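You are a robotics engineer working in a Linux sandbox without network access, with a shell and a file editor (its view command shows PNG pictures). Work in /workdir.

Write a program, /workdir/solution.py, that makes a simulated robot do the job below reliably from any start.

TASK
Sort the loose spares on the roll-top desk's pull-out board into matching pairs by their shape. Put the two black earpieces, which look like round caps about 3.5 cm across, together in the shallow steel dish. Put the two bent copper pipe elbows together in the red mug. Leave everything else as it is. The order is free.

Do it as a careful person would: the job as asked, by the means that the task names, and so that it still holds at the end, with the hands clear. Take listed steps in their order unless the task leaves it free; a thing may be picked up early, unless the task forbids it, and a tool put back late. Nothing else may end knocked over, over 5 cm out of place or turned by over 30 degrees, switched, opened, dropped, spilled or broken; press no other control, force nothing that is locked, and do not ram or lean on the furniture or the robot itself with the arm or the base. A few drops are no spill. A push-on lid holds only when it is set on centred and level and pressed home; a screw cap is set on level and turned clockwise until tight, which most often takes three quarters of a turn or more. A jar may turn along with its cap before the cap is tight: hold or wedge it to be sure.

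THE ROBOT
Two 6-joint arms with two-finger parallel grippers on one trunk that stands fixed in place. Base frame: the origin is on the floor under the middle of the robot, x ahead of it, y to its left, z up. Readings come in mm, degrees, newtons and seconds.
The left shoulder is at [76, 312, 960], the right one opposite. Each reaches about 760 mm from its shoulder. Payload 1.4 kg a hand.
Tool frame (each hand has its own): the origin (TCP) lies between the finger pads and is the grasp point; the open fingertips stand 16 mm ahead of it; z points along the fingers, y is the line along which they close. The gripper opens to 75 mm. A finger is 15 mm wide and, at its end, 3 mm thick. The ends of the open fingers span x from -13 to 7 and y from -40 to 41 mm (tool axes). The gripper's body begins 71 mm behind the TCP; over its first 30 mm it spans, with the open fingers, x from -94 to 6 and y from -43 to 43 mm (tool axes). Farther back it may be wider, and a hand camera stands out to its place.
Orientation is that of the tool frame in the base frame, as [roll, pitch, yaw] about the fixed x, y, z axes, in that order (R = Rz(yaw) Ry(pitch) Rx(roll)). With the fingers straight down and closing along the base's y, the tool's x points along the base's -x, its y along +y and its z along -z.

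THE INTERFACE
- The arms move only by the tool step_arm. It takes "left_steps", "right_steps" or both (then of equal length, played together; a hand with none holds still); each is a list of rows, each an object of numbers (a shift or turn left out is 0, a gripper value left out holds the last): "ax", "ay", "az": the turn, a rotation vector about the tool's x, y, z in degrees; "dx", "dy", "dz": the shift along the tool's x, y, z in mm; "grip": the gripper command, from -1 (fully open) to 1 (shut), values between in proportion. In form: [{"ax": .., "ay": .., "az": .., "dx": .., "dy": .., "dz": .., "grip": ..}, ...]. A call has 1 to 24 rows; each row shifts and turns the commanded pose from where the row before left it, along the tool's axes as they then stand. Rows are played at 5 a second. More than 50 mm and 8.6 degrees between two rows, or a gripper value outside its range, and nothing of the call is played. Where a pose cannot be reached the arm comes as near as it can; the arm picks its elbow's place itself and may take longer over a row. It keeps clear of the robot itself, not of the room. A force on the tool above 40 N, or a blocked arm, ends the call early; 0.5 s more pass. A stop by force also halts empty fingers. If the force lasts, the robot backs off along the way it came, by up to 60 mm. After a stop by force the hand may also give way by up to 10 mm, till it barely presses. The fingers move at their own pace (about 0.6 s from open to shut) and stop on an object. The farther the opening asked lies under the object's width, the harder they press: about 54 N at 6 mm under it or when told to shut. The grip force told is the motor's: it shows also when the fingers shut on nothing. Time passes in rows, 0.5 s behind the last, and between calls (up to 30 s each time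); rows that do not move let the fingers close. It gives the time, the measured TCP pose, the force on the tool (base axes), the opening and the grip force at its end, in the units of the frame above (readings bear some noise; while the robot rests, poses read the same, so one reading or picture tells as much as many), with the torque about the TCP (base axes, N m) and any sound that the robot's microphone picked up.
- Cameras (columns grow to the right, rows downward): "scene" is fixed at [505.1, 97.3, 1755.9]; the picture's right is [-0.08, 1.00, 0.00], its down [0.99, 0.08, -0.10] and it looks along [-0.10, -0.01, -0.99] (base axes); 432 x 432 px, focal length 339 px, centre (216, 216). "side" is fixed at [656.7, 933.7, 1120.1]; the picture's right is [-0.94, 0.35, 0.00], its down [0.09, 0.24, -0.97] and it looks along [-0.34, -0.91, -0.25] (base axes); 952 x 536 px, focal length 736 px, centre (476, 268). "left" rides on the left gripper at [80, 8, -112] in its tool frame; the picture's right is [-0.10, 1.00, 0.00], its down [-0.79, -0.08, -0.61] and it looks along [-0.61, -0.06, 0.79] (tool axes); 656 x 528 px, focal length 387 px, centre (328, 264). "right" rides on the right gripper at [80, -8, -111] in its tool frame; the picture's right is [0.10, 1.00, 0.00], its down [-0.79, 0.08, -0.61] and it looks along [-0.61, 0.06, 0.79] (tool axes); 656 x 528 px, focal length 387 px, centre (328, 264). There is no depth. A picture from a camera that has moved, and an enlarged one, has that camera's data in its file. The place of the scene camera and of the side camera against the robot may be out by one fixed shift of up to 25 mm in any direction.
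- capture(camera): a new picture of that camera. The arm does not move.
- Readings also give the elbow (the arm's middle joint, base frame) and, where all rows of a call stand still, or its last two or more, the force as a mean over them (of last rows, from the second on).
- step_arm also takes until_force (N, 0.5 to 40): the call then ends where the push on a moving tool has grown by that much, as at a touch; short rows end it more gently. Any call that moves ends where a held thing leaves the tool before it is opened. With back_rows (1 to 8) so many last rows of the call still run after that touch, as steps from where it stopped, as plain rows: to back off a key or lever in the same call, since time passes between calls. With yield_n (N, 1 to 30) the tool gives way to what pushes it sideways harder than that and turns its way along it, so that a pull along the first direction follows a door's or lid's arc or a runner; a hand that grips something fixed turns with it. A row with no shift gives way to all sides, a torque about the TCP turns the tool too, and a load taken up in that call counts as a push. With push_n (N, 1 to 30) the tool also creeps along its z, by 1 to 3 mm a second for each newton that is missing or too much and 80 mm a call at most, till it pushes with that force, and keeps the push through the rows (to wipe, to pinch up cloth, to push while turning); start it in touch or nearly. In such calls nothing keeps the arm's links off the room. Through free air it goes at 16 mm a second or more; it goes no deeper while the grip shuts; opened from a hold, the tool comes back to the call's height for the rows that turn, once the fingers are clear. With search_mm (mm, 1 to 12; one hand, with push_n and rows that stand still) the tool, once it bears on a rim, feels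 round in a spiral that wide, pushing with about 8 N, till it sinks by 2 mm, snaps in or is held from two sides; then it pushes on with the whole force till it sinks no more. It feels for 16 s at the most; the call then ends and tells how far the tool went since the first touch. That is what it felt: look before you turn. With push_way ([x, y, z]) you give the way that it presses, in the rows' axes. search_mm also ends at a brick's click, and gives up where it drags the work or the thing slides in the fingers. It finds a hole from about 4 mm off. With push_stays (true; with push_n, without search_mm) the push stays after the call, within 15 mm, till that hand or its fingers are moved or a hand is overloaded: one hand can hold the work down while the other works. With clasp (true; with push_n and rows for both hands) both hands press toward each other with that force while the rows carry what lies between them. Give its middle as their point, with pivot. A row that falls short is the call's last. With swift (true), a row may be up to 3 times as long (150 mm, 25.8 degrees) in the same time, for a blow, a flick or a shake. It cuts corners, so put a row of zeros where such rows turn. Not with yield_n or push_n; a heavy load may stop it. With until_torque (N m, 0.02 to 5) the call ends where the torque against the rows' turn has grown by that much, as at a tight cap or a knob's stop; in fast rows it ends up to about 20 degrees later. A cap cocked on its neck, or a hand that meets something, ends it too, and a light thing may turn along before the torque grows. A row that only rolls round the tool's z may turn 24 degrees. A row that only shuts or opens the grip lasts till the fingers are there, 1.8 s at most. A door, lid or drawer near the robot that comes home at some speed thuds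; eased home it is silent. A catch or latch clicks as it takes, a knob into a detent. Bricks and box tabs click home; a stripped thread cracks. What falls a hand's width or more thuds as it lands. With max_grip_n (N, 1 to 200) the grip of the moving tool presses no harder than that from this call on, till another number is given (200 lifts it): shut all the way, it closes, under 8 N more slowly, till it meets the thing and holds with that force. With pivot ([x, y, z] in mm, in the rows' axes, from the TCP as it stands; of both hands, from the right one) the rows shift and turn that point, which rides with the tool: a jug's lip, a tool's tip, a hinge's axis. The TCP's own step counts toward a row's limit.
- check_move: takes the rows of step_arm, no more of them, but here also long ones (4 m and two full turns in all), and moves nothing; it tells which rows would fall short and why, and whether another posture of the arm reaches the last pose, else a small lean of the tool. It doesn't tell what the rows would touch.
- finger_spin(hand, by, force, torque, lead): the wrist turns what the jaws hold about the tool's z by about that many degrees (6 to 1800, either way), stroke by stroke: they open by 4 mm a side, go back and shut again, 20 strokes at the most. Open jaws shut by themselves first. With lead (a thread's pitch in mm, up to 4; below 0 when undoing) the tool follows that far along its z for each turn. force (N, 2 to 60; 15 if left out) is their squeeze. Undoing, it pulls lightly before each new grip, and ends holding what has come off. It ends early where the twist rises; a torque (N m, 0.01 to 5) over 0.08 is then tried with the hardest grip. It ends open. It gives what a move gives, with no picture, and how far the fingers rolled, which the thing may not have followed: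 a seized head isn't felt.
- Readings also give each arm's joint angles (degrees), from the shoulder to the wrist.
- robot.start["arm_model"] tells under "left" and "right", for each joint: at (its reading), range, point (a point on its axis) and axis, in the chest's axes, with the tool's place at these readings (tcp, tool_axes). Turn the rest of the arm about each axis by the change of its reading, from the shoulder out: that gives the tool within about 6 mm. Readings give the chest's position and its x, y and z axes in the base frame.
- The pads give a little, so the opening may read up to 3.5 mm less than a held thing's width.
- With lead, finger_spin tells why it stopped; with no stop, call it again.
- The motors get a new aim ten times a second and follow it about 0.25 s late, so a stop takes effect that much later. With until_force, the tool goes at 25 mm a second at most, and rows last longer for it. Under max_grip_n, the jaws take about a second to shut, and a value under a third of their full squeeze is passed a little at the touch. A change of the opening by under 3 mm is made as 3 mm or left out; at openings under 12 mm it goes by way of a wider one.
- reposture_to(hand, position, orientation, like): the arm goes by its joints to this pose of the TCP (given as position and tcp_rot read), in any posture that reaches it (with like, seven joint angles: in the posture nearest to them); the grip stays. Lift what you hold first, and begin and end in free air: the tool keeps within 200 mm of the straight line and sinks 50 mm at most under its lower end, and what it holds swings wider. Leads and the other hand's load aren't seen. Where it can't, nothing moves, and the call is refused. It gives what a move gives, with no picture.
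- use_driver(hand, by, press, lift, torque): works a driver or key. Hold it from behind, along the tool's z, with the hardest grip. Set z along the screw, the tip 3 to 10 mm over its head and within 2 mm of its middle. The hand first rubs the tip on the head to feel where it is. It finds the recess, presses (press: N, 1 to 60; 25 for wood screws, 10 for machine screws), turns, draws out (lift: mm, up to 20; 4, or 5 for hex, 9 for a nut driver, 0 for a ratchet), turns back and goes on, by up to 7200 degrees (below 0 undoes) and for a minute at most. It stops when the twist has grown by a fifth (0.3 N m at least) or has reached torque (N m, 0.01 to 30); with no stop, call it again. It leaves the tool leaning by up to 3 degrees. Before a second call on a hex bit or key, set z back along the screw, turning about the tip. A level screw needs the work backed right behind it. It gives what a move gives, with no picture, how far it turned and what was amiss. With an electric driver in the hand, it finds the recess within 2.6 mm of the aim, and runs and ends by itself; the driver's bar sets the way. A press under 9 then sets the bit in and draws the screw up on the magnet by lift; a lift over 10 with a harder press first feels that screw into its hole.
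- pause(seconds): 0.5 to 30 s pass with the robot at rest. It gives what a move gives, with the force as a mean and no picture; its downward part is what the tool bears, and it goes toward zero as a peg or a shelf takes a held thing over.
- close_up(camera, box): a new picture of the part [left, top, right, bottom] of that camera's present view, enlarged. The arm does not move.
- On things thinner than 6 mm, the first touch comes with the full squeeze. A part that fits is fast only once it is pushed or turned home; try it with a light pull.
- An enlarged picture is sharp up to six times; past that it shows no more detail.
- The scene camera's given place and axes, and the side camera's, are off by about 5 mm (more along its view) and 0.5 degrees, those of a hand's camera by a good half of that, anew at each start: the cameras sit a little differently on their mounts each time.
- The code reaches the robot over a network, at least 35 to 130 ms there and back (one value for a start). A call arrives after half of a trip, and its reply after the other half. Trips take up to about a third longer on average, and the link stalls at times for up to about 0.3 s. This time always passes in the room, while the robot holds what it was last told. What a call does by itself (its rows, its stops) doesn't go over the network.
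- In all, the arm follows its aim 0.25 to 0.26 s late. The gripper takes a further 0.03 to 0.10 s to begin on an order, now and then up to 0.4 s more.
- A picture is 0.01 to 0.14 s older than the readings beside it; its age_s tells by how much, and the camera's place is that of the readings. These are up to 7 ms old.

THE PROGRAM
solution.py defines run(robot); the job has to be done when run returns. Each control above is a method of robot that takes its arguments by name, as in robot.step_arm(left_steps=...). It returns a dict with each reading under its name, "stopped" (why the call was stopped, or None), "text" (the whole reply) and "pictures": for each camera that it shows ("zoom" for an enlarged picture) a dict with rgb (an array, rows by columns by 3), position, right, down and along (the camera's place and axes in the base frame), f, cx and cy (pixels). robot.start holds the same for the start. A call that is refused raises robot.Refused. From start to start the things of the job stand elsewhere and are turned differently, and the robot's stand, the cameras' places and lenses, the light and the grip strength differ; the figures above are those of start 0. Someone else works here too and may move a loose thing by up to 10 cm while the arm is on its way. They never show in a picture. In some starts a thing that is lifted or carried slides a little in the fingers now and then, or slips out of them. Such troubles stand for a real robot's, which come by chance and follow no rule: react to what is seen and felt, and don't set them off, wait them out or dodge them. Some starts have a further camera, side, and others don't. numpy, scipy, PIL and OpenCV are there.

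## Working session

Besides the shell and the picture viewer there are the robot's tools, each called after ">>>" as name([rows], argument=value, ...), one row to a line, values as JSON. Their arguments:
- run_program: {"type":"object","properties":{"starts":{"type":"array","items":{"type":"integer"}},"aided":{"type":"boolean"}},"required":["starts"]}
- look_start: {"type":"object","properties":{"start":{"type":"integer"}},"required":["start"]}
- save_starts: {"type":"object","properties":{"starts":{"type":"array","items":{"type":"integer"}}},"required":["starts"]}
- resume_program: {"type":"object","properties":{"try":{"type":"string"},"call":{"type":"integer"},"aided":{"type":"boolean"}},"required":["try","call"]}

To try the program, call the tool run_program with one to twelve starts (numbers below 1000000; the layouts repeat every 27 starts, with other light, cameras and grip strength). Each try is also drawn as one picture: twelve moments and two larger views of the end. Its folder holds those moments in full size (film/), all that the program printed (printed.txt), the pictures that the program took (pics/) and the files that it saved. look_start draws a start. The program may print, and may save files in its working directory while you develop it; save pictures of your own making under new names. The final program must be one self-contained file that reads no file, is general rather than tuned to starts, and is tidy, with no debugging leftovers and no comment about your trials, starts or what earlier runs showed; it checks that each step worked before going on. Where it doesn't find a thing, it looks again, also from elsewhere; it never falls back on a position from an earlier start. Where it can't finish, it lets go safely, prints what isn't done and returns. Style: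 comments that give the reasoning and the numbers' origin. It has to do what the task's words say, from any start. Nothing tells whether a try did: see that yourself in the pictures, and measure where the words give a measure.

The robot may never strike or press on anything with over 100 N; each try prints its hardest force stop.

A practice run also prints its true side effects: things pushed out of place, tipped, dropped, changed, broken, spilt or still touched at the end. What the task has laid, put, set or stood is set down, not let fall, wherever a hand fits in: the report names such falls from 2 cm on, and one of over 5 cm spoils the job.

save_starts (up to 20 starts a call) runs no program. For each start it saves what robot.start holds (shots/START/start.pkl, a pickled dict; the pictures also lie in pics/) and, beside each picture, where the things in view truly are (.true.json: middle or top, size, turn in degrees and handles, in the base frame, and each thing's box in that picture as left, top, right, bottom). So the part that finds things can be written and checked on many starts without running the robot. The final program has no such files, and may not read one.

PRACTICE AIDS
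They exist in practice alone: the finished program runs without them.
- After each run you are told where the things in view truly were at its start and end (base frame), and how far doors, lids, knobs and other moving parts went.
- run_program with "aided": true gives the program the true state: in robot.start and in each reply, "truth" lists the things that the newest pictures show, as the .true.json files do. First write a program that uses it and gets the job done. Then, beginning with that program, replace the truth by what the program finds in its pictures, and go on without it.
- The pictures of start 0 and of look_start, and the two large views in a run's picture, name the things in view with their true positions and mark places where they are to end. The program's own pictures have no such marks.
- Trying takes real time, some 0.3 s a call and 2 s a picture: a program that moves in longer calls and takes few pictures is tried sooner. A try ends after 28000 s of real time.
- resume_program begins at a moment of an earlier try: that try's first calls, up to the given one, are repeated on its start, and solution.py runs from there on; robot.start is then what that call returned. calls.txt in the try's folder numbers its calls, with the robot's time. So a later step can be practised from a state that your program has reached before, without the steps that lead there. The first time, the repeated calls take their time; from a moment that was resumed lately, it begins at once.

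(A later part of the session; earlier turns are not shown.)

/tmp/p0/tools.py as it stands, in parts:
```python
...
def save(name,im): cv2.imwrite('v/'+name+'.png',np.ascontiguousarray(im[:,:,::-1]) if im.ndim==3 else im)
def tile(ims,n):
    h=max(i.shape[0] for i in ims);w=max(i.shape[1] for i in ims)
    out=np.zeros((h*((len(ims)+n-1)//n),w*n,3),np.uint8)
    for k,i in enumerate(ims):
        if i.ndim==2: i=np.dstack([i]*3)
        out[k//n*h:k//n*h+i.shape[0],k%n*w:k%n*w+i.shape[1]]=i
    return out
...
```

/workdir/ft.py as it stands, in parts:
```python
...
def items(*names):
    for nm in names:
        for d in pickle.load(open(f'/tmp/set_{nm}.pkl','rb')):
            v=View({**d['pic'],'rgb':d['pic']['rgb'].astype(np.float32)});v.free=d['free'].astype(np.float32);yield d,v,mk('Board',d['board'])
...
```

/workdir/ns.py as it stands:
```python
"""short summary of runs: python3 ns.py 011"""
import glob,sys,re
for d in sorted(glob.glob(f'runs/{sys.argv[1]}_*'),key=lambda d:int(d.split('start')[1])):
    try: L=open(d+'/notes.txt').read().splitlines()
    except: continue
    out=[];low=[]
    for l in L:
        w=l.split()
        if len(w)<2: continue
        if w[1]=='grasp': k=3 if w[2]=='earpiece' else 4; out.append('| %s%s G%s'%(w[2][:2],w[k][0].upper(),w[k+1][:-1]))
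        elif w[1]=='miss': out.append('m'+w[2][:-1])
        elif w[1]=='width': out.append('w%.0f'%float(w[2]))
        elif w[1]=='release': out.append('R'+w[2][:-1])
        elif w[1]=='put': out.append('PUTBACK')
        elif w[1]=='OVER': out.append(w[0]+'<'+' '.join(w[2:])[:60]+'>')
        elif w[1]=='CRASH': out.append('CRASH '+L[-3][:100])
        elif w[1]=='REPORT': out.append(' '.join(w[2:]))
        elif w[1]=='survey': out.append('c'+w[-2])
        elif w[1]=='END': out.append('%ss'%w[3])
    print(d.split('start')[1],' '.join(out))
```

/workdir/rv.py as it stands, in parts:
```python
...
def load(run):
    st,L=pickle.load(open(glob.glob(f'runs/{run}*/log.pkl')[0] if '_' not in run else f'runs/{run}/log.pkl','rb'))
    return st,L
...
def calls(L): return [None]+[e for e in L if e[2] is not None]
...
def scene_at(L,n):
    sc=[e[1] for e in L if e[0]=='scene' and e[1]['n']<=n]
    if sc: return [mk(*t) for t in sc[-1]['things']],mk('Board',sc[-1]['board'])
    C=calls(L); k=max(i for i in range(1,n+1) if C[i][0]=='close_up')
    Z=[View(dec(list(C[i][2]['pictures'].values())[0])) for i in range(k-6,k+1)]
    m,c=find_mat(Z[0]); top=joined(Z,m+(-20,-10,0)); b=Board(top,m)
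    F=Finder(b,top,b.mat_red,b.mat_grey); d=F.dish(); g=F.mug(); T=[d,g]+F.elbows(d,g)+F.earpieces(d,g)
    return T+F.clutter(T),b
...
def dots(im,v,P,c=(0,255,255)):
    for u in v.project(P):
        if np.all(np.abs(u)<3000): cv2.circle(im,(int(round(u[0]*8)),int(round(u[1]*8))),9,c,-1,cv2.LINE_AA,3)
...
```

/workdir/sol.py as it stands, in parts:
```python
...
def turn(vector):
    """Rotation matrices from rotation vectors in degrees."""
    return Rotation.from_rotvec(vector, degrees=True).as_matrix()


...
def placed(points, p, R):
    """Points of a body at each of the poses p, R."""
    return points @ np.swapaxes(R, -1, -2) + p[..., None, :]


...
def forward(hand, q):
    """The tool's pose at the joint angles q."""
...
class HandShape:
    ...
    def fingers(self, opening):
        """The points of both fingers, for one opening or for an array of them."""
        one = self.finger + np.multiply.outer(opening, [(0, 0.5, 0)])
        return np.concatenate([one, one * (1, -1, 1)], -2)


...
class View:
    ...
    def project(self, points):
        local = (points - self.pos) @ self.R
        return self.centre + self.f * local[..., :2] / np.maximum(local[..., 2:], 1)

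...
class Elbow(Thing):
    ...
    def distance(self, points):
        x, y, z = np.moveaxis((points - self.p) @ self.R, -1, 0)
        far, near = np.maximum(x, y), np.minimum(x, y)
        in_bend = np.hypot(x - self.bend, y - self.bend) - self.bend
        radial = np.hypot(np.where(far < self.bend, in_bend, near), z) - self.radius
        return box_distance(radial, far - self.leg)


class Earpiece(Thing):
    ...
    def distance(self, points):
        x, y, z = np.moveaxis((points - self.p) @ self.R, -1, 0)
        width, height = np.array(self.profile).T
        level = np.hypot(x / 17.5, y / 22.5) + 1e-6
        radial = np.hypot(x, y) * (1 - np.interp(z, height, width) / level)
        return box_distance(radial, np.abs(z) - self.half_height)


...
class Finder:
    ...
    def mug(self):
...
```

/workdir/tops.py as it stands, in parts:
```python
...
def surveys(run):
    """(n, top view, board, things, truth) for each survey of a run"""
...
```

```bash
cd /workdir && python3 ns.py 013; cut -c1-190 runs/013_start13/notes.txt | head -50; cat runs/013_start13/calls.txt | sed -n 18,45p | cut -c1-150
```

```text
11 c10 | coL G0.0 m1.3 w17 R1.5 m1.5 c654 | coR G0.3 m2.4 w17 R2.3 m1.1 c924 | eaL G0.5 m1.2 w34 R0.0 m1.9 c929 | eaL G3.7 m1.8 w33 R0.0 m0.9 c926 [] 703s
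12 c7 | coL G0.0 m1.6 w17 R1.4 m2.0 c457 | coR G0.5 m2.4 w17 R1.7 m1.9 c864 | eaL G0.9 m1.6 w34 R0.0 m1.0 c872 | eaL G3.3 m2.1 w33 R0.0 m2.0 c876 [] 686s
13 c0 | coL G0.1 m2.0 w17 R1.4 m2.2 c587 | coR G0.8 m1.5 w17 R3.5 PUTBACK m2.0 c587 ['the red mug was not found', 'one copper elbow is seen neither in the red mug nor on the board', 'one earpiece is seen neither in the steel dish nor on the board', 'one earpiece is seen neither in the steel dish nor on the board'] 724s
14 c0 | coL G0.0 m2.4 w17 R0.8 m1.5 c691 | coR G1.0 m2.3 w17 R0.9 m0.5 c1145 | eaL G2.6 m3.8 w34 R0.0 m2.3 c1150 | eaL G4.0 m2.6 w32 R0.0 m1.8 c1147 [] 776s
15 c0 | coL G0.1 m1.6 w17 R2.1 m2.3 c719 | coR G0.8 [51]<the copper elbow is not where it was> c722 | coR G1.6 m2.4 w17 R2.9 m2.4 c1326 | eaL G0.5 [93]<the earpiece is not where it was> c1331 | eaL G0.5 m0.8 w34 R0.0 m4.4 c1334 | eaL G3.4 [135]<the earpiece is not where it was> c1333 | eaL G4.4 m7.2 w33 R0.0 m1.3 c1331 [] 872s
16 c3 | coL G0.0 m0.8 w17 R1.6 m0.8 c430 | coR G0.3 m1.1 w17 R2.2 m1.6 c776 | eaL G1.5 m2.4 w34 R0.0 m3.7 c778 | eaL G2.1 m2.3 w34 R0.0 m0.9 c780 [] 751s
17 c6 | coL G0.0 m0.4 w17 R1.5 [29]<the copper elbow has slid in the fingers> R1.1 m2.7 c798 | coR G0.7 m0.9 w17 R2.7 m1.9 c1314 | eaL G1.0 m2.8 w34 R0.0 m1.6 c1306 | eaL G3.5 m2.3 w33 R0.0 m2.0 c1303 [] 777s
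18 c0 | coL G0.0 m2.1 w17 R1.0 m1.5 c597 | coL G1.2 m2.3 w17 R1.5 [54]<the copper elbow has slid in the fingers> R0.7 m2.0 c1064 | eaL G6.5 m2.2 w32 R0.0 m1.4 c1061 | eaL G0.7 m2.0 w35 R0.0 m1.3 c1066 [] 674s
19 c8 | coL G0.1 m1.0 w17 R1.9 m0.8 c50 | coR G0.6 m2.3 w17 R0.5 m1.5 c425 | eaL G0.7 m1.3 w35 R0.0 m2.3 c411 | eaL G3.5 m2.4 w34 R0.0 m0.9 c412 [] 753s
21 c2 | coL G0.0 m1.2 w17 R1.5 m2.2 c561 | coR G0.0 m2.0 w17 R1.5 m2.2 c1173 | eaL G0.4 m2.1 w34 R0.0 m0.8 c1172 | eaL G2.1 m2.1 w34 R0.0 m1.2 c1156 [] 728s
22 c6 | coL G0.0 m1.2 w17 R1.6 m2.1 c364 | coR G2.8 m3.0 w17 R0.5 m2.2 c716 | eaL G1.3 m2.3 w35 R0.0 m2.0 c713 | eaL G2.4 m1.8 w34 R0.0 m0.4 c720 [] 771s
23 c0 | coL G0.0 m1.7 w17 R1.2 m1.7 c0 | coR G0.4 m2.4 w17 R0.7 m0.8 c411 | eaL G1.2 m2.3 w34 R0.0 m2.1 c410 | eaL G2.9 m2.6 w34 R0.0 m2.4 c411 | coR G0.1 [153]<the red mug is not where it was> c411 ['the red mug was not found', 'one copper elbow is seen neither in the red mug nor on the board', 'one earpiece is seen neither in the steel dish nor on the board', 'one earpiece is seen neither in the steel dish nor on the board'] 1019s
[10] survey steel d [521. -11. 795.] 0.98 red mug [ 495. -167.  846.] 0.94 copper  [448. 111. 759.] 0.78 copper  [ 602. -187.  759.] 0.74 earpiec [631.  83. 766.] 0.92 earpiec [643. 126. 766
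[12]   reg 0.69 [-5.1 15.7  8.3 -1.2  1.9  2.7] sd [16.5 16.3 16.2  2.4  2.7  2.4]
[15]   reg 0.63 [ 1.4  1.9  2.  -0.4 -0.6 -0.1] sd [1.5 1.9 2.1 0.8 1.  0.3]
[15] grasp copper elbow left 0.19 7.24 [ 1.5  0.2  4.6 -0.  11.5 -1.6  6.7  0.7 24. ]
[19]   reg 0.47 [-0.6  0.6  0.2  0.   0.   0.1] sd [1.9 1.9 1.6 0.3 0.3 0.2]
[19] check copper elbow 0.89 [-0.2  0.2 -0.1] -0.40
[20] mid 1.70
[21]   reg 0.44 [ 0.4  0.4  0.1  0.  -0.   0. ] sd [1.2 1.2 1.1 0.3 0.3 0.2]
[21] check copper elbow 0.89 [-0.1  0.1 -0.2] 0.40
[22] miss 2.06 [-1.8 -0.2 -0.5]
[23] width 17.30 18
[26] load 17.30 0.88 0.92 [-0.9  0.   1.5] 1.50
[26]   reg 0.46 [-0.  -0.  -0.5  0.   0.   0. ] sd [1.1 1.1 1.1 0.3 0.3 0.2]
[26] release 1.46 [-44.2   4.3 -45.4   0.4  -4.2  23.2   0.2]
[28] load 17.30 0.09 0.53 [ 0.2  0.  -2.7] 14.25
[28]   reg 0.43 [-2.9  0.3 -2.6  0.2  0.6 -0.2] sd [2.7 1.5 1.6 0.4 0.4 0.4]
[28] check red mug 0.88 [-0.9 -0.9  1.6] 0.00
[29] mid 2.18
[30] load 17.30 0.23 0.47 [ 0.3  0.  -1.7] 19.50
[30]   reg -1.00 [0. 0. 0. 0. 0. 0.] sd [1.6 1.4 1.6 0.3 0.3 0.3]
[30] check red mug 0.86 [-1.2 -0.6  1.6] 0.00
[33] miss 2.25 [ 1.4 -1.1 -1.3]
[44] new copper 587
[44] survey steel d [521. -11. 795.] 0.98 red mug [ 495. -167.  846.] 0.94 copper  [ 602. -187.  759.] 0.75 earpiec [631.  83. 766.] 0.92 earpiec [643. 127. 766.] 0.90 4 copper 587 1
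[46]   reg 0.75 [-8.4  8.9 15.3  0.2 -4.7  1.1] sd [17.2 15.6 16.1  2.1  3.   2.4]
[49]   reg 0.68 [-1.4  1.6  2.7  0.1 -0.8 -0.4] sd [2.7 2.  2.3 0.9 0.9 0.3]
[49] grasp copper elbow right 0.88 6.49 [  1.4   1.    2.7  -0.5 -30.6  -4.3   1.3   0.3  22.7]
[52]   reg 0.74 [-5.   0.2 -1.3 -0.2 -0.1 -0.2] sd [1.5 2.  1.2 0.3 0.4 0.3]
[52] check copper elbow 0.75 [ 0.3 -0.8 -0.4] 1.60
[54] mid 2.11
[55]   reg 0.70 [-3.5  0.2 -0.1  0.1  0.1 -0.1] sd [1.2 1.2 1.2 0.2 0.3 0.2]
[55] check copper elbow 0.71 [ 0.3 -0.1 -0.1] 1.40
[61] miss 1.53 [ 0.6  1.  -0.6]
[62] width 17.30 18
[65] load 17.30 0.27 0.59 [ 0.7  0.  -1. ] -4.50
[65]   reg 0.64 [-2.9 -0.5 -1.4 -0.1  0.2 -0. ] sd [1.1 1.2 1.2 0.2 0.2 0.2]
[65] release 3.54 [ 34.2  11.3 -53.5  -1.   -1.8  13.1   0.1]
[67] load 17.30 0.53 0.72 [0.7 0.  0.2] -8.25
[67]   reg -1.00 [-0.8 -0.1 -0.6 -0.   0.1  0. ] sd [2.1 1.2 2.  0.2 0.3 0.3]
[67] check red mug 0.18 [-2.9  0.9 -2.7] 0.00
[70] load 17.30 0.65 0.90 [0.4 0.  0.1] 9.75
[70]   reg 0.73 [ 6.9  1.3  0.6  0.2 -0.8  0.1] sd [1.6 1.7 1.6 0.3 0.3 0.3]
[72] load 17.30 0.98 0.99 [0.4 0.  0.4] 0.00
[72]   reg 0.71 [ 0.9 -0.7  0.4 -0.1  0.   0.1] sd [1.3 1.1 1.2 0.2 0.3 0.2]
[74] load 17.30 0.75 0.81 [0.  0.  1.6] 0.00
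[74]   reg 0.76 [ 0.6 -0.5  0.2  0.  -0.1 -0.1] sd [1.2 1.3 1.2 0.2 0.3 0.2]
[77] load 17.30 0.89 0.91 [-1.   0.   1.4] 0.00
[77]   reg 0.43 [ 0.7  0.4  0.1  0.1 -0.2  0.1] sd [1.4 1.2 1.4 0.3 0.3 0.2]
[77] put back 0.00 [ -47.6    0.4   -0.3   81.3 -181.9    0.4]
[79] load 17.30 0.66 0.67 [ 0.8  0.  -0.3] 3.00
18 51.8 s step_arm
19 51.9 s capture
20 54.1 s step_arm
21 54.3 s capture
22 56.5 s step_arm
23 58.5 s step_arm
24 60.8 s step_arm
25 61.8 s step_arm
26 61.9 s capture
27 69.7 s step_arm
28 69.8 s capture
29 71.0 s step_arm
30 71.1 s capture
31 74.3 s step_arm
32 75.1 s step_arm
33 75.9 s step_arm
34 76.9 s step_arm
35 79.5 s step_arm
36 81.4 s step_arm
37 86.9 s step_arm
38 87.0 s capture
39 87.1 s close_up
40 87.2 s close_up
41 87.4 s close_up
42 87.5 s close_up
43 87.6 s close_up
44 87.8 s close_up
45 103.8 s step_arm
```

View /workdir/runs/013_start13/film.png

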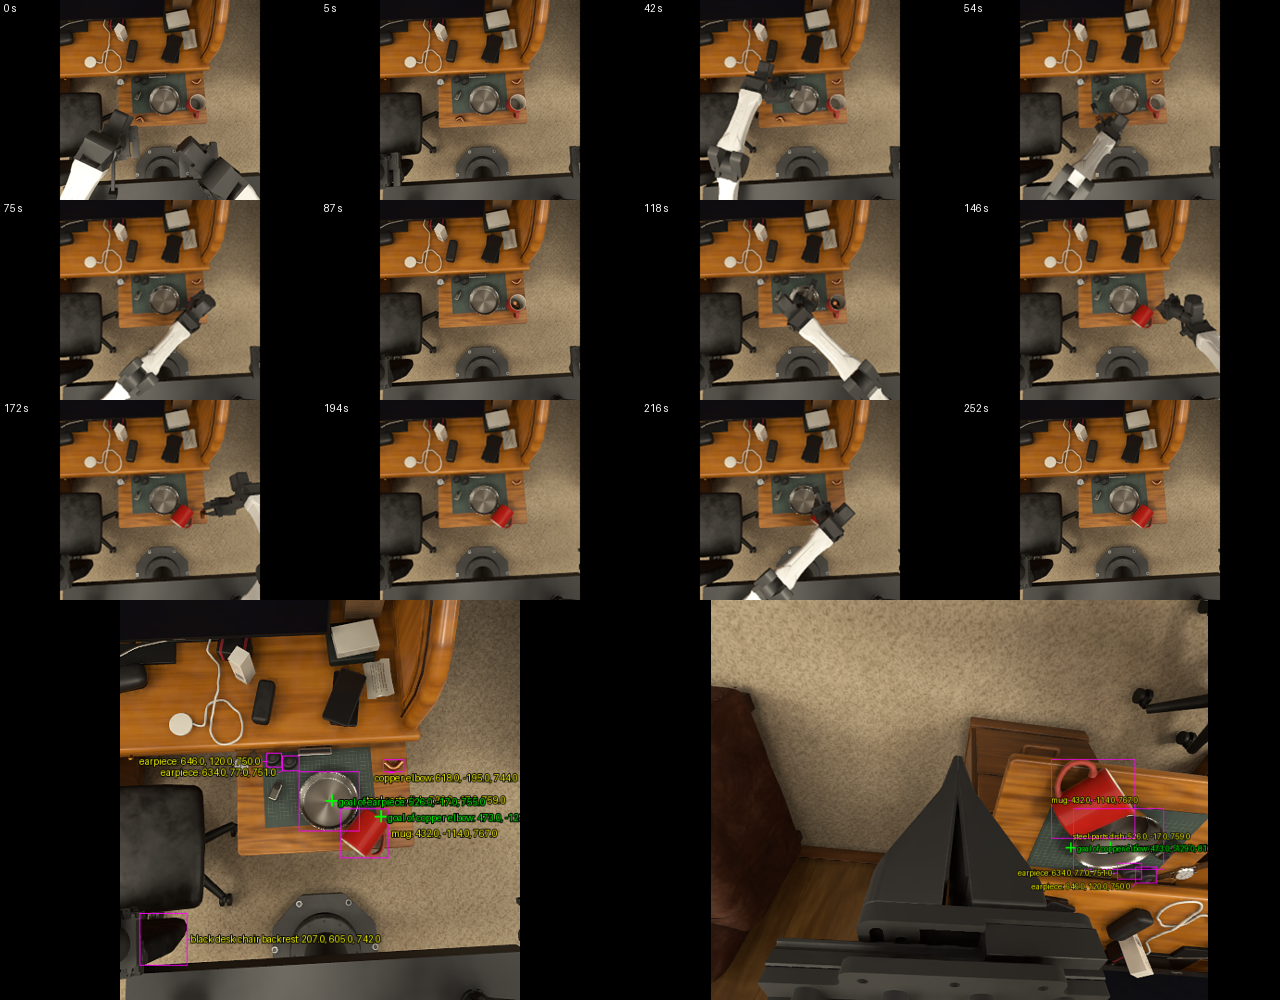

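```bash
cd /workdir && cat > mg.py <<'E'
from rv import *
run=sys.argv[1];st,L=load(run);C=calls(L);last=None
for n in range(int(sys.argv[2]),int(sys.argv[3])):
    c,kw,r=C[n];m=[x for x in r.get('truth',[]) if x['name']=='mug']
    h='left' if 'left_steps' in kw else 'right' if 'right_steps' in kw else None
    print(n,c,'%.0f'%r.get('t',0),h and (h,len(kw[h+'_steps']),np.round(r[h+'_position']),np.round(r[h+'_tcp_rot']),np.round(r[h+'_elbow']),np.round(r[h+'_force'])),m and (m[0]['centre'],m[0]['tilt']))
E
python3 mg.py 013_start13 44 68; python3 rv.py 013_start13 46 49 52 55 65 67; grep -v " reg " runs/013_start23/notes.txt | cut -c1-220 | tail -22;  python3 mg.py 013_start23 128 156
```

```text
44 close_up 0 None ([481.0, -170.0, 784.0], 3)
45 step_arm 104 ('right', 15, array([ 508., -149.,  907.]), array([-178.,  -24.,   96.]), array([ 281., -279., 1131.]), array([ 3., -1.,  1.])) ([481.0, -170.0, 784.0], 3)
46 capture 0 None ([481.0, -170.0, 784.0], 3)
47 step_arm 112 ('right', 24, array([522., -81., 890.]), array([-166.,    8., -111.]), array([ 259., -184., 1119.]), array([-8., -4., -1.])) ([481.0, -170.0, 784.0], 3)
48 step_arm 115 ('right', 13, array([535., -40., 885.]), array([-179.,  -24.,  -33.]), array([ 240., -150., 1114.]), array([-1., -2.,  1.])) ([481.0, -170.0, 784.0], 3)
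49 capture 0 None ([481.0, -170.0, 784.0], 3)
50 step_arm 118 ('right', 1, array([534., -40., 884.]), array([-180.,  -24.,  -32.]), array([ 240., -150., 1114.]), array([2., 1., 1.])) ([481.0, -170.0, 784.0], 3)
51 step_arm 124 ('right', 19, array([ 613., -188.,  788.]), array([ 176.,   28., -130.]), array([ 325., -262., 1050.]), array([1., 1., 1.])) ([481.0, -170.0, 784.0], 3)
52 capture 0 None ([481.0, -170.0, 784.0], 3)
53 step_arm 126 ('right', 5, array([ 618., -188.,  769.]), array([ 176.,   28., -130.]), array([ 332., -263., 1031.]), array([-4.,  0.,  1.])) ([481.0, -170.0, 784.0], 3)
54 step_arm 126 ('right', 1, array([ 623., -190.,  766.]), array([ 176.,   28., -130.]), array([ 334., -263., 1024.]), array([1., 1., 2.])) ([481.0, -170.0, 784.0], 3)
55 capture 0 None ([481.0, -170.0, 784.0], 3)
56 step_arm 129 ('right', 6, array([ 629., -186.,  749.]), array([ 177.,   28., -129.]), array([ 337., -261., 1007.]), array([ 5., -1., -2.])) ([481.0, -170.0, 784.0], 3)
57 step_arm 130 ('right', 1, array([ 627., -184.,  742.]), array([ 176.,   28., -130.]), array([ 338., -260.,  999.]), array([11.,  0.,  0.])) ([481.0, -170.0, 784.0], 3)
58 step_arm 131 ('right', 2, array([ 630., -182.,  749.]), array([ 177.,   29., -129.]), array([ 336., -260., 1012.]), array([-6., -3., -0.])) ([481.0, -170.0, 784.0], 3)
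59 step_arm 132 ('right', 1, array([ 624., -182.,  751.]), array([ 176.,   28., -130.]), array([ 336., -259., 1009.]), array([ 6., -1., -0.])) ([481.0, -170.0, 784.0], 3)
60 step_arm 133 ('right', 1, array([ 630., -181.,  750.]), array([ 177.,   29., -128.]), array([ 336., -259., 1013.]), array([ 6., -1.,  2.])) ([481.0, -170.0, 784.0], 3)
61 step_arm 134 ('right', 1, array([ 626., -182.,  746.]), array([ 177.,   28., -129.]), array([ 336., -259., 1010.]), array([9., 0., 1.])) ([481.0, -170.0, 784.0], 3)
62 step_arm 136 ('right', 2, array([ 624., -181.,  745.]), array([ 176.,   28., -129.]), array([ 336., -259., 1011.]), array([-4., -1.,  2.])) ([481.0, -170.0, 784.0], 3)
63 step_arm 138 ('right', 9, array([ 621., -188.,  784.]), array([ 176.,   28., -129.]), array([ 333., -262., 1026.]), array([14.,  2., -2.])) ([481.0, -170.0, 784.0], 3)
64 step_arm 139 ('right', 2, array([ 620., -189.,  784.]), array([ 176.,   28., -129.]), array([ 333., -262., 1028.]), array([ 0.,  0., -2.])) ([481.0, -170.0, 784.0], 3)
65 capture 0 None ([481.0, -170.0, 784.0], 3)
66 step_arm 146 ('right', 14, array([ 502., -174.,  866.]), array([ 158.,   46., -163.]), array([ 186., -286., 1201.]), array([ 0.,  1., -2.])) ([432.0, -114.0, 767.0], 91)
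67 capture 0 None ([432.0, -114.0, 767.0], 91)
[135] around [('earpiece', array([516.,  51., 780.]), 0.9555592365935446), ('earpiece', array([520.,  -1., 780.]), 0.8699363258108497)]
[137] around [('earpiece', array([516.,  51., 780.]), 0.9555592365935446), ('earpiece', array([520.,  -1., 780.]), 0.8699363258108497)]
[139] around [('earpiece', array([516.,  51., 780.]), 0.9555592365935446), ('earpiece', array([520.,  -1., 780.]), 0.8699363258108497)]
[143] around [('earpiece', array([516.,  51., 780.]), 0.9555592365935446), ('earpiece', array([520.,  -1., 780.]), 0.8699363258108497)]
[146] around [('earpiece', array([516.,  51., 780.]), 0.9555592365935446), ('earpiece', array([520.,  -1., 780.]), 0.8699363258108497)]
[148] around [('earpiece', array([516.,  51., 780.]), 0.9555592365935446), ('earpiece', array([520.,  -1., 780.]), 0.8699363258108497), ('copper elbow', array([ 419., -139.,  760.]), np.float64(0.6645159971150052))]
[149] grasp copper elbow right 0.14 7.04 [ 1.2  0.3  1.5 -0.2 12.4 -0.8  7.   1.  23.3]
[153] check red mug 0.06 [7.4 2.5 3.8] 0.00
[153] OVER the red mug is not where it was
[161] survey steel d [534.  25. 796.] 0.97 6 copper 411 1
[163] around []
[166] around []
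[168] around []
[170] around []
[172] around []
[176] around []
[178] around []
[180] around []
[182] around []
[184] around []
[186] REPORT ['the red mug was not found', 'one copper elbow is seen neither in the red mug nor on the board', 'one earpiece is seen neither in the steel dish nor on the board', 'one earpiece is seen neither in the steel
[186] END wall 1019 cpu 122
128 close_up 0 None ([471.0, -97.0, 785.0], 5)
129 close_up 0 None ([471.0, -97.0, 785.0], 5)
130 step_arm 247 ('left', 21, array([499., 162., 888.]), array([178., -23.,  52.]), array([ 215.,  209., 1170.]), array([-4.,  3., -0.])) ([471.0, -97.0, 785.0], 5)
131 capture 0 None ([471.0, -97.0, 785.0], 5)
132 step_arm 251 ('left', 6, array([534.,  64., 888.]), array([178., -24.,  41.]), array([ 245.,  157., 1115.]), array([-7.,  7., -1.])) ([471.0, -97.0, 785.0], 5)
133 capture 0 None ([471.0, -97.0, 785.0], 5)
134 step_arm 256 ('left', 6, array([450.,  92., 884.]), array([179., -24.,  54.]), array([ 205.,  169., 1157.]), array([-0.,  2., -1.])) ([471.0, -97.0, 785.0], 5)
135 capture 0 None ([471.0, -97.0, 785.0], 5)
136 step_arm 260 ('left', 8, array([584., 183., 886.]), array([177., -23.,  52.]), array([ 270.,  209., 1121.]), array([-11.,   3.,  -1.])) ([471.0, -97.0, 785.0], 5)
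137 capture 0 None ([471.0, -97.0, 785.0], 5)
138 step_arm 265 ('left', 10, array([514., -20., 886.]), array([177., -24.,  27.]), array([ 229.,  128., 1104.]), array([ 2., -3.,  1.])) ([471.0, -97.0, 785.0], 5)
139 capture 0 None ([471.0, -97.0, 785.0], 5)
140 step_arm 272 ('left', 24, array([ 232.,  327., 1020.]), array([180.,   0., 178.]), array([  28.,  296., 1219.]), array([ 4., -1.,  2.])) ([471.0, -97.0, 785.0], 5)
141 step_arm 273 ('left', 1, array([ 228.,  330., 1019.]), array([ 180.,    0., -180.]), array([  25.,  295., 1218.]), array([ 0., -2.,  0.])) ([471.0, -97.0, 785.0], 5)
142 step_arm 278 ('right', 16, array([ 514., -107.,  891.]), array([-177.,  -24.,   88.]), array([ 271., -261., 1139.]), array([-7., -2.,  0.])) ([471.0, -97.0, 785.0], 5)
143 capture 0 None ([471.0, -97.0, 785.0], 5)
144 step_arm 285 ('right', 24, array([524., -29., 893.]), array([-166.,   16., -116.]), array([ 258., -167., 1109.]), array([6., 3., 2.])) ([471.0, -97.0, 785.0], 5)
145 step_arm 289 ('right', 14, array([531.,  15., 893.]), array([-174.,  -24.,  -33.]), array([ 239., -127., 1091.]), array([-3., -2.,  2.])) ([471.0, -97.0, 785.0], 5)
146 capture 0 None ([471.0, -97.0, 785.0], 5)
147 step_arm 293 ('right', 6, array([443.,  -7., 893.]), array([-176.,  -25.,  -53.]), array([ 209., -120., 1115.]), array([ 4.,  4., -2.])) ([471.0, -97.0, 785.0], 5)
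148 capture 0 None ([471.0, -97.0, 785.0], 5)
149 step_arm 300 ('right', 22, array([ 231., -330., 1021.]), array([-180.,   -0., -180.]), array([  29., -296., 1219.]), array([5., 1., 2.])) ([471.0, -97.0, 785.0], 5)
150 step_arm 305 ('right', 1, array([ 230., -330., 1022.]), array([180.,  -0., 180.]), array([  28., -295., 1219.]), array([2., 0., 1.])) ([471.0, -97.0, 785.0], 5)
151 step_arm 311 ('right', 24, array([ 403., -108.,  832.]), array([-178.,  -14.,  -63.]), array([ 192., -184., 1173.]), array([-9., -4., 13.])) ([470.0, -98.0, 785.0], 8)
152 step_arm 311 ('right', 1, array([ 390., -115.,  809.]), array([177., -15., -62.]), array([ 202., -174., 1162.]), array([-3.,  0.,  3.])) ([467.0, -101.0, 782.0], 33)
153 capture 0 None ([465.0, -101.0, 782.0], 35)
154 step_arm 317 ('right', 23, array([ 230., -330., 1020.]), array([-180.,   -0., -180.]), array([  28., -296., 1219.]), array([ 0.,  1., -2.])) ([461.0, -102.0, 780.0], 41)
155 capture 0 None ([461.0, -102.0, 780.0], 41)
```

View /workdir/v/a.png

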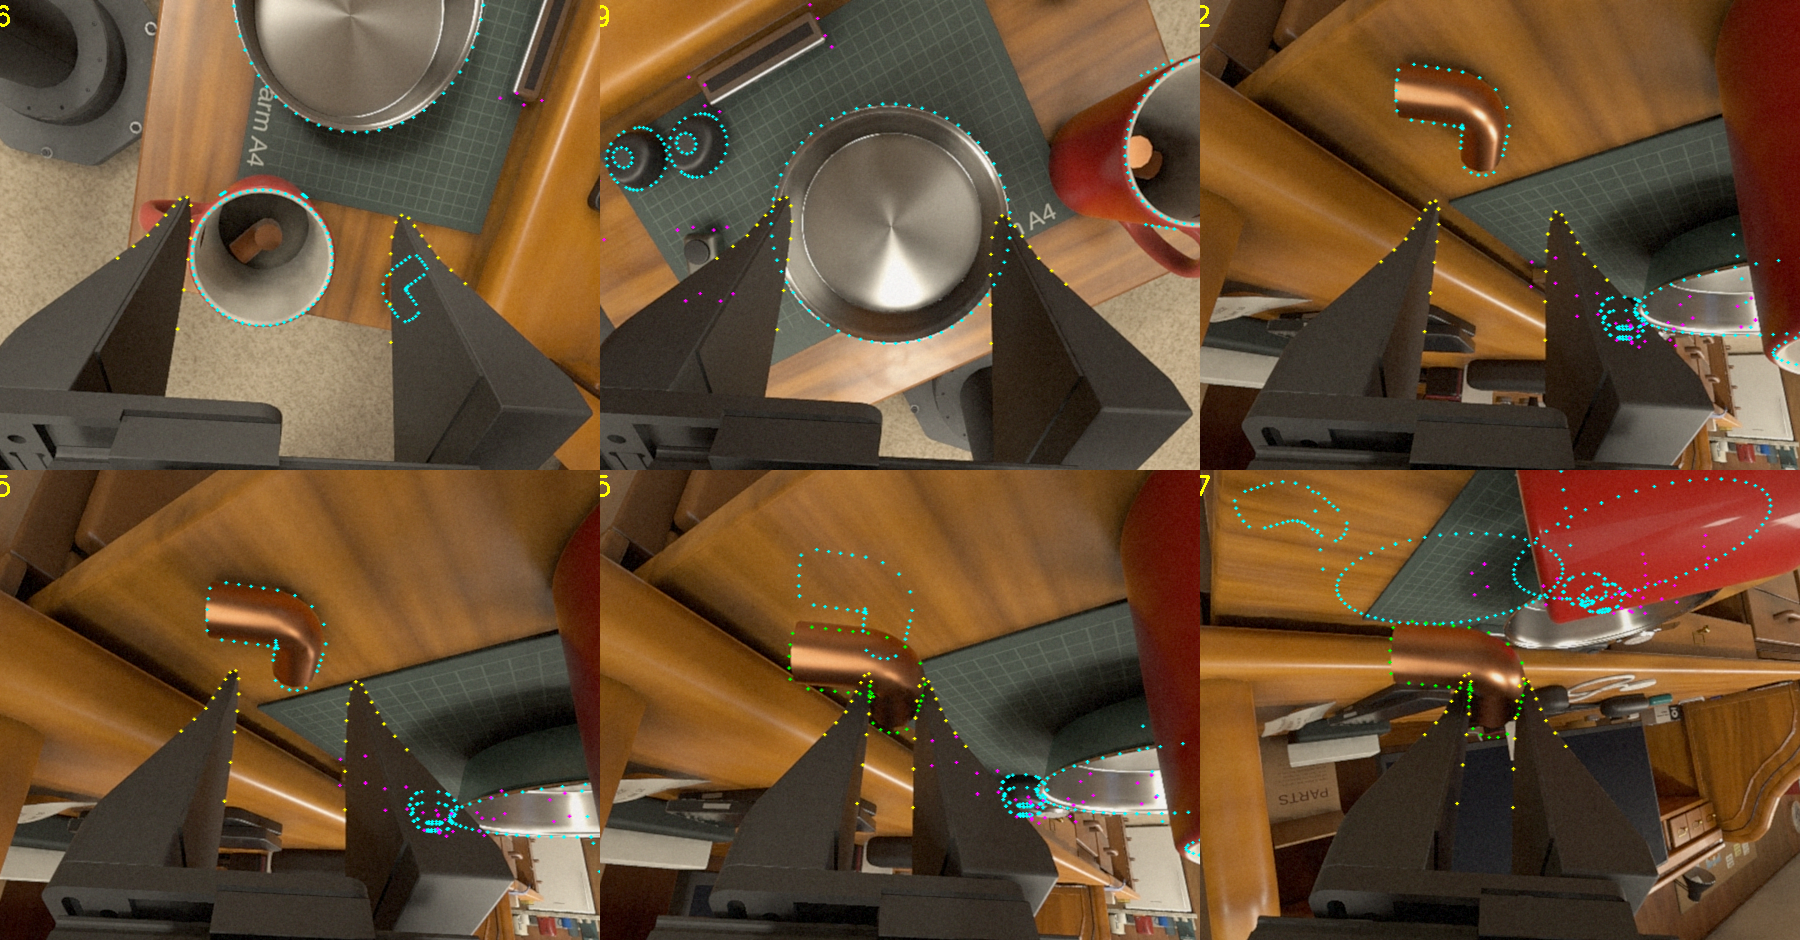

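```bash
cd /workdir && cat > way.py <<'E'
"""clearance along the commanded rows of a call"""
from rv import *
np.set_printoptions(precision=0,suppress=True,linewidth=200)
def rows_of(L,n):
    C=calls(L);c,kw,r=C[n];h='left' if 'left_steps' in kw else 'right'
    k=[e[1] for e in L if e[0]=='look' and e[1]['n']<n and e[1]['hand']==h][-1]
    fo=[e[1] for e in L if e[0]=='follow' and e[1]['n']==n][0]
    p,R=forward(h,fo['command']);P=[(p,R)]
    for s in kw[h+'_steps'][::-1]:
        R=R@turn([s['ax'],s['ay'],s['az']]).T;p=p-R@[s['dx'],s['dy'],s['dz']];P.append((p,R))
    r0=C[k['n']-1][2];Rr=Rotation.from_euler('xyz',r0[h+'_tcp_rot'],degrees=True).as_matrix();pr=np.array(r0[h+'_position'])
    dR=Rr.T@k['pose'][1];dp=k['pose'][0]-pr
    return h,k,[(p+dp,R@dR) for p,R in P[::-1]]
if __name__=='__main__':
    st,L=load(sys.argv[1]);n=int(sys.argv[2]);h,k,P=rows_of(L,n);T,b=scene_at(L,n);mug=[t for t in T if isinstance(t,Mug)][0];print('mug',mug.p,mug.yaw,'at',k['pose'][0])
    sh=HandShape(h,5.0)
    for p,R in P:
        parts=dict(f=sh.fingers(k['opening']),b=sh.body)
        if k['load']: parts['l']=placed((Elbow if 'elbow' in k['load'][0] else Earpiece).points,k['load'][1],k['load'][2])
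        print(p,Rotation.from_matrix(R).as_euler('xyz',degrees=True),{a:(round(float(mug.distance(placed(v,p,R)).min())),v[np.argmin(mug.distance(placed(v,p,R)))].round().tolist()) for a,v in parts.items()})
E
python3 way.py 013_start13 66; python3 way.py 013_start23 151; python3 - <<'E'
from tops import *
from t1 import draw
ims=[]
for run in('013_start23','013_start19','013_start13'):
  for n,top,b,T,tr in list(surveys(run))[:3]:
    g=[t for t in T if isinstance(t,Mug)]
    if not g: continue
    g=g[0];im=np.clip(top.rgb,0,255).astype(np.uint8).copy()
    from rv import dots
    dots(im,top,placed(g.handle,g.p,g.R));u=top.project(g.p).astype(int)
    ims.append(np.pad(im,((200,200),(200,200),(0,0)))[u[1]:u[1]+400,u[0]:u[0]+400]);print(run,n,g.yaw,[x['yaw'] for x in tr if x['name']=='mug'])
save('a',tile(ims,4))
E
```

```text
mug [ 495. -167.  846.] 176.0 at [ 605. -177.  803.]
[ 610. -178.  814.] [-179.   31. -126.] {'f': (34, [7.0, 29.0, -52.0]), 'b': (26, [7.0, 43.0, -66.0]), 'l': (60, [16.0, 7.0, -2.0])}
[ 608. -178.  811.] [-179.   30. -127.] {'f': (33, [7.0, 31.0, -64.0]), 'b': (24, [7.0, 43.0, -66.0]), 'l': (58, [16.0, 7.0, -2.0])}
[ 605. -178.  821.] [-179.   30. -127.] {'f': (33, [7.0, 29.0, -52.0]), 'b': (31, [7.0, 43.0, -66.0]), 'l': (56, [16.0, 7.0, -2.0])}
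[ 605. -178.  837.] [-179.   31. -127.] {'f': (41, [7.0, 26.0, -41.0]), 'b': (44, [7.0, 43.0, -66.0]), 'l': (56, [16.0, 7.0, -2.0])}
[ 604. -178.  853.] [-179.   32. -127.] {'f': (48, [7.0, 22.0, -31.0]), 'b': (59, [7.0, 43.0, -66.0]), 'l': (56, [16.0, 7.0, -2.0])}
[ 601. -177.  869.] [-179.   33. -128.] {'f': (54, [7.0, 16.0, -15.0]), 'b': (73, [7.0, 43.0, -66.0]), 'l': (55, [16.0, 7.0, -2.0])}
[ 596. -176.  884.] [-179.   34. -130.] {'f': (57, [7.0, 12.0, 6.0]), 'b': (87, [7.0, 43.0, -66.0]), 'l': (55, [19.0, 5.0, 4.0])}
[ 587. -175.  894.] [ 180.   35. -132.] {'f': (55, [7.0, 11.0, 11.0]), 'b': (97, [7.0, 43.0, -66.0]), 'l': (52, [19.0, 5.0, 4.0])}
[ 571. -173.  893.] [ 177.   37. -137.] {'f': (44, [7.0, 11.0, 11.0]), 'b': (92, [85.0, 4.0, -98.0]), 'l': (40, [19.0, 5.0, 4.0])}
[ 556. -171.  893.] [ 175.   39. -142.] {'f': (36, [7.0, 11.0, 11.0]), 'b': (87, [85.0, 4.0, -98.0]), 'l': (30, [27.0, -4.0, -0.0])}
[ 540. -169.  892.] [ 172.   42. -147.] {'f': (31, [4.0, 9.0, 16.0]), 'b': (84, [85.0, 4.0, -98.0]), 'l': (24, [24.0, -15.0, 4.0])}
[ 524. -166.  891.] [ 169.   45. -151.] {'f': (28, [4.0, -10.0, 16.0]), 'b': (82, [7.0, -26.0, -66.0]), 'l': (20, [24.0, -31.0, 4.0])}
[ 508. -164.  890.] [ 166.   48. -157.] {'f': (29, [4.0, -10.0, 16.0]), 'b': (77, [7.0, -26.0, -66.0]), 'l': (17, [24.0, -31.0, 4.0])}
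[ 499. -163.  895.] [ 164.   50. -160.] {'f': (37, [4.0, -10.0, 16.0]), 'b': (80, [7.0, -26.0, -66.0]), 'l': (22, [28.0, -31.0, -1.0])}
[ 495. -162.  898.] [ 163.   52. -161.] {'f': (42, [4.0, -10.0, 16.0]), 'b': (82, [7.0, -43.0, -66.0]), 'l': (25, [28.0, -31.0, -1.0])}
013_start23 10 76.0 [180.0]
013_start23 40 76.0 [180.0]
013_start23 72 76.0 [180.0]
013_start19 10 92.0 [-90.0]
013_start19 41 92.0 [-90.0]
013_start19 82 92.0 [-90.0]
013_start13 10 176.0 [177.0]
013_start13 44 176.0 [177.0]Traceback (most recent call last):
  File "/workdir/way.py", line 15, in <module>
    st,L=load(sys.argv[1]);n=int(sys.argv[2]);h,k,P=rows_of(L,n);T,b=scene_at(L,n);mug=[t for t in T if isinstance(t,Mug)][0];print('mug',mug.p,mug.yaw,'at',k['pose'][0])
                                                    ~~~~~~~^^^^^
  File "/workdir/way.py", line 7, in rows_of
    fo=[e[1] for e in L if e[0]=='follow' and e[1]['n']==n][0]
       ~~~~~~~~~~~~~~~~~~~~~~~~~~~~~~~~~~~~~~~~~~~~~~~~~~~~^^^
IndexError: list index out of range
```

View /workdir/v/a.png

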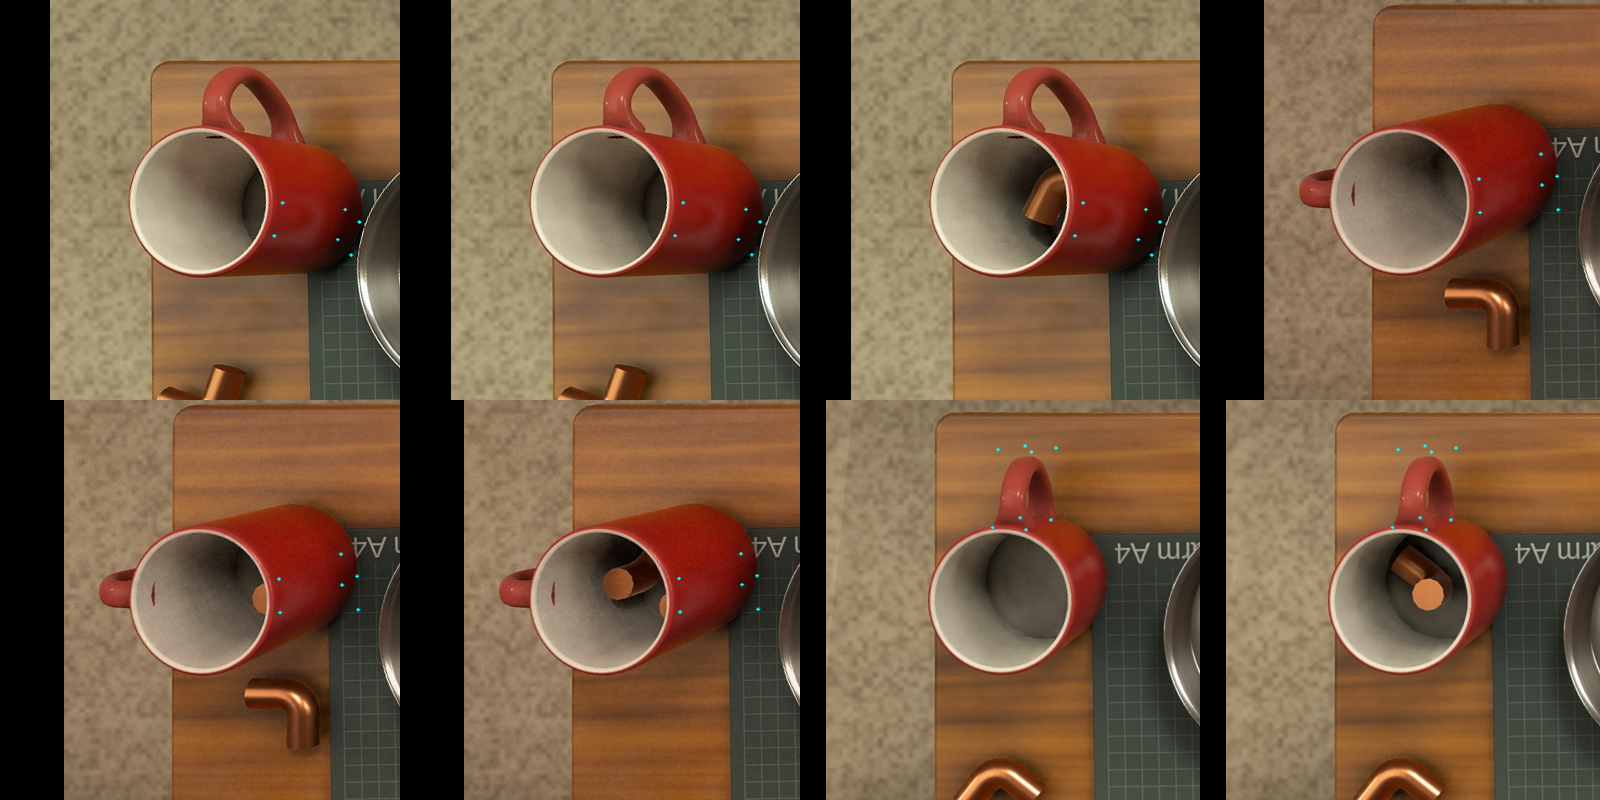

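```bash
cd /workdir && python3 - <<'E'
from rv import *
import json
np.set_printoptions(precision=1,suppress=True,linewidth=200)
E=[]
for d in sorted(glob.glob('runs/01[123]_*')):
    st,L=load(d[5:]);C=calls(L)
    for e in L:
        if e[0]=='follow' and e[1]['n']<260:
            kw=C[e[1]['n']][1];k=len(kw[e[1]['hand']+'_steps']) if e[1]['hand']+'_steps' in kw else 0
            p=forward(e[1]['hand'],e[1]['goal'])[0]
            if p[0]>300: E.append((*e[1]['err'],k,e[1]['goal'][2]))
E=np.array(E);print(len(E))
for nm,m in(('long',E[:,3]>10),('short',E[:,3]<=10),('stretched',E[:,4]<55)): print(nm,m.sum(),np.percentile(E[m,:3],[0,1,5,50,95,99,100],axis=0).T)
P=np.array([json.load(open(f))['position'] if 'position' in json.load(open(f)) else [0,0,0] for f in sorted(glob.glob('shots/*/pics/*scene.json'))]);print(P.min(0),P.max(0),len(P))
E
for r in 013_start17 013_start18; do grep -B8 -A3 "slid" runs/$r/notes.txt | grep " load " | cut -c1-170; done; python3 rv.py 013_start17 $(grep " load " runs/013_start17/notes.txt | head -3 | sed 's/\[\([0-9]*\)\].*/\1/'); cp v/a.png v/b.png; python3 rv.py 013_start18 $(grep -B9 -A3 "slid" runs/013_start18/notes.txt | grep " load " | sed 's/\[\([0-9]*\)\].*/\1/'); python3 -c "
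import cv2,numpy as np
a,b=cv2.imread('v/a.png'),cv2.imread('v/b.png');cv2.imwrite('v/a.png',np.vstack([b,a[:470]]))"; ls shots | head -3; ls shots/0/pics
```

```text
1070
long 367 [[ -7.6  -3.9  -2.6  -0.3   2.4   4.6   9.2]
 [ -3.7  -2.5  -1.7   0.3   2.2   3.1   9.1]
 [-14.3 -10.   -6.9  -0.5   3.8   6.5  38.9]]
short 703 [[-15.3  -3.6  -2.8  -0.6   2.1   3.2  10.6]
 [-10.5  -2.5  -1.5   0.2   2.1   2.7   4. ]
 [-13.7  -7.6  -5.7  -0.3   3.3   7.7  37.3]]
stretched 452 [[ -5.6  -3.7  -2.9  -0.3   2.8   4.2   9.2]
 [ -3.   -2.4  -1.7   0.2   2.1   2.7   9.1]
 [-14.3 -10.2  -6.4   0.1   4.    7.4  38.9]]
[ 309.8 -201.8 1599.9] [ 735.5  426.8 1927.3] 40
[26] load 17.20 0.79 0.83 [-0.5  0.   0.2] 6.00
[29] load 17.20 0.43 0.66 [-0.5  0.   7.7] -9.75
[31] load 17.20 0.66 0.67 [-0.4  0.   1.1] -3.00
[52] load 17.10 0.33 0.49 [-1.8  0.   2.9] -3.75
[54] load 17.10 0.08 0.75 [8.4 0.  6.3] 12.75
[56] load 17.10 0.84 0.85 [-0.8  0.   1.2] 0.00
0
1
10
000_left.json
000_left.png
000_left.true.json
000_right.json
000_right.png
000_right.true.json
000_scene.json
000_scene.png
000_scene.true.json
000_side.json
000_side.png
000_side.true.json
```

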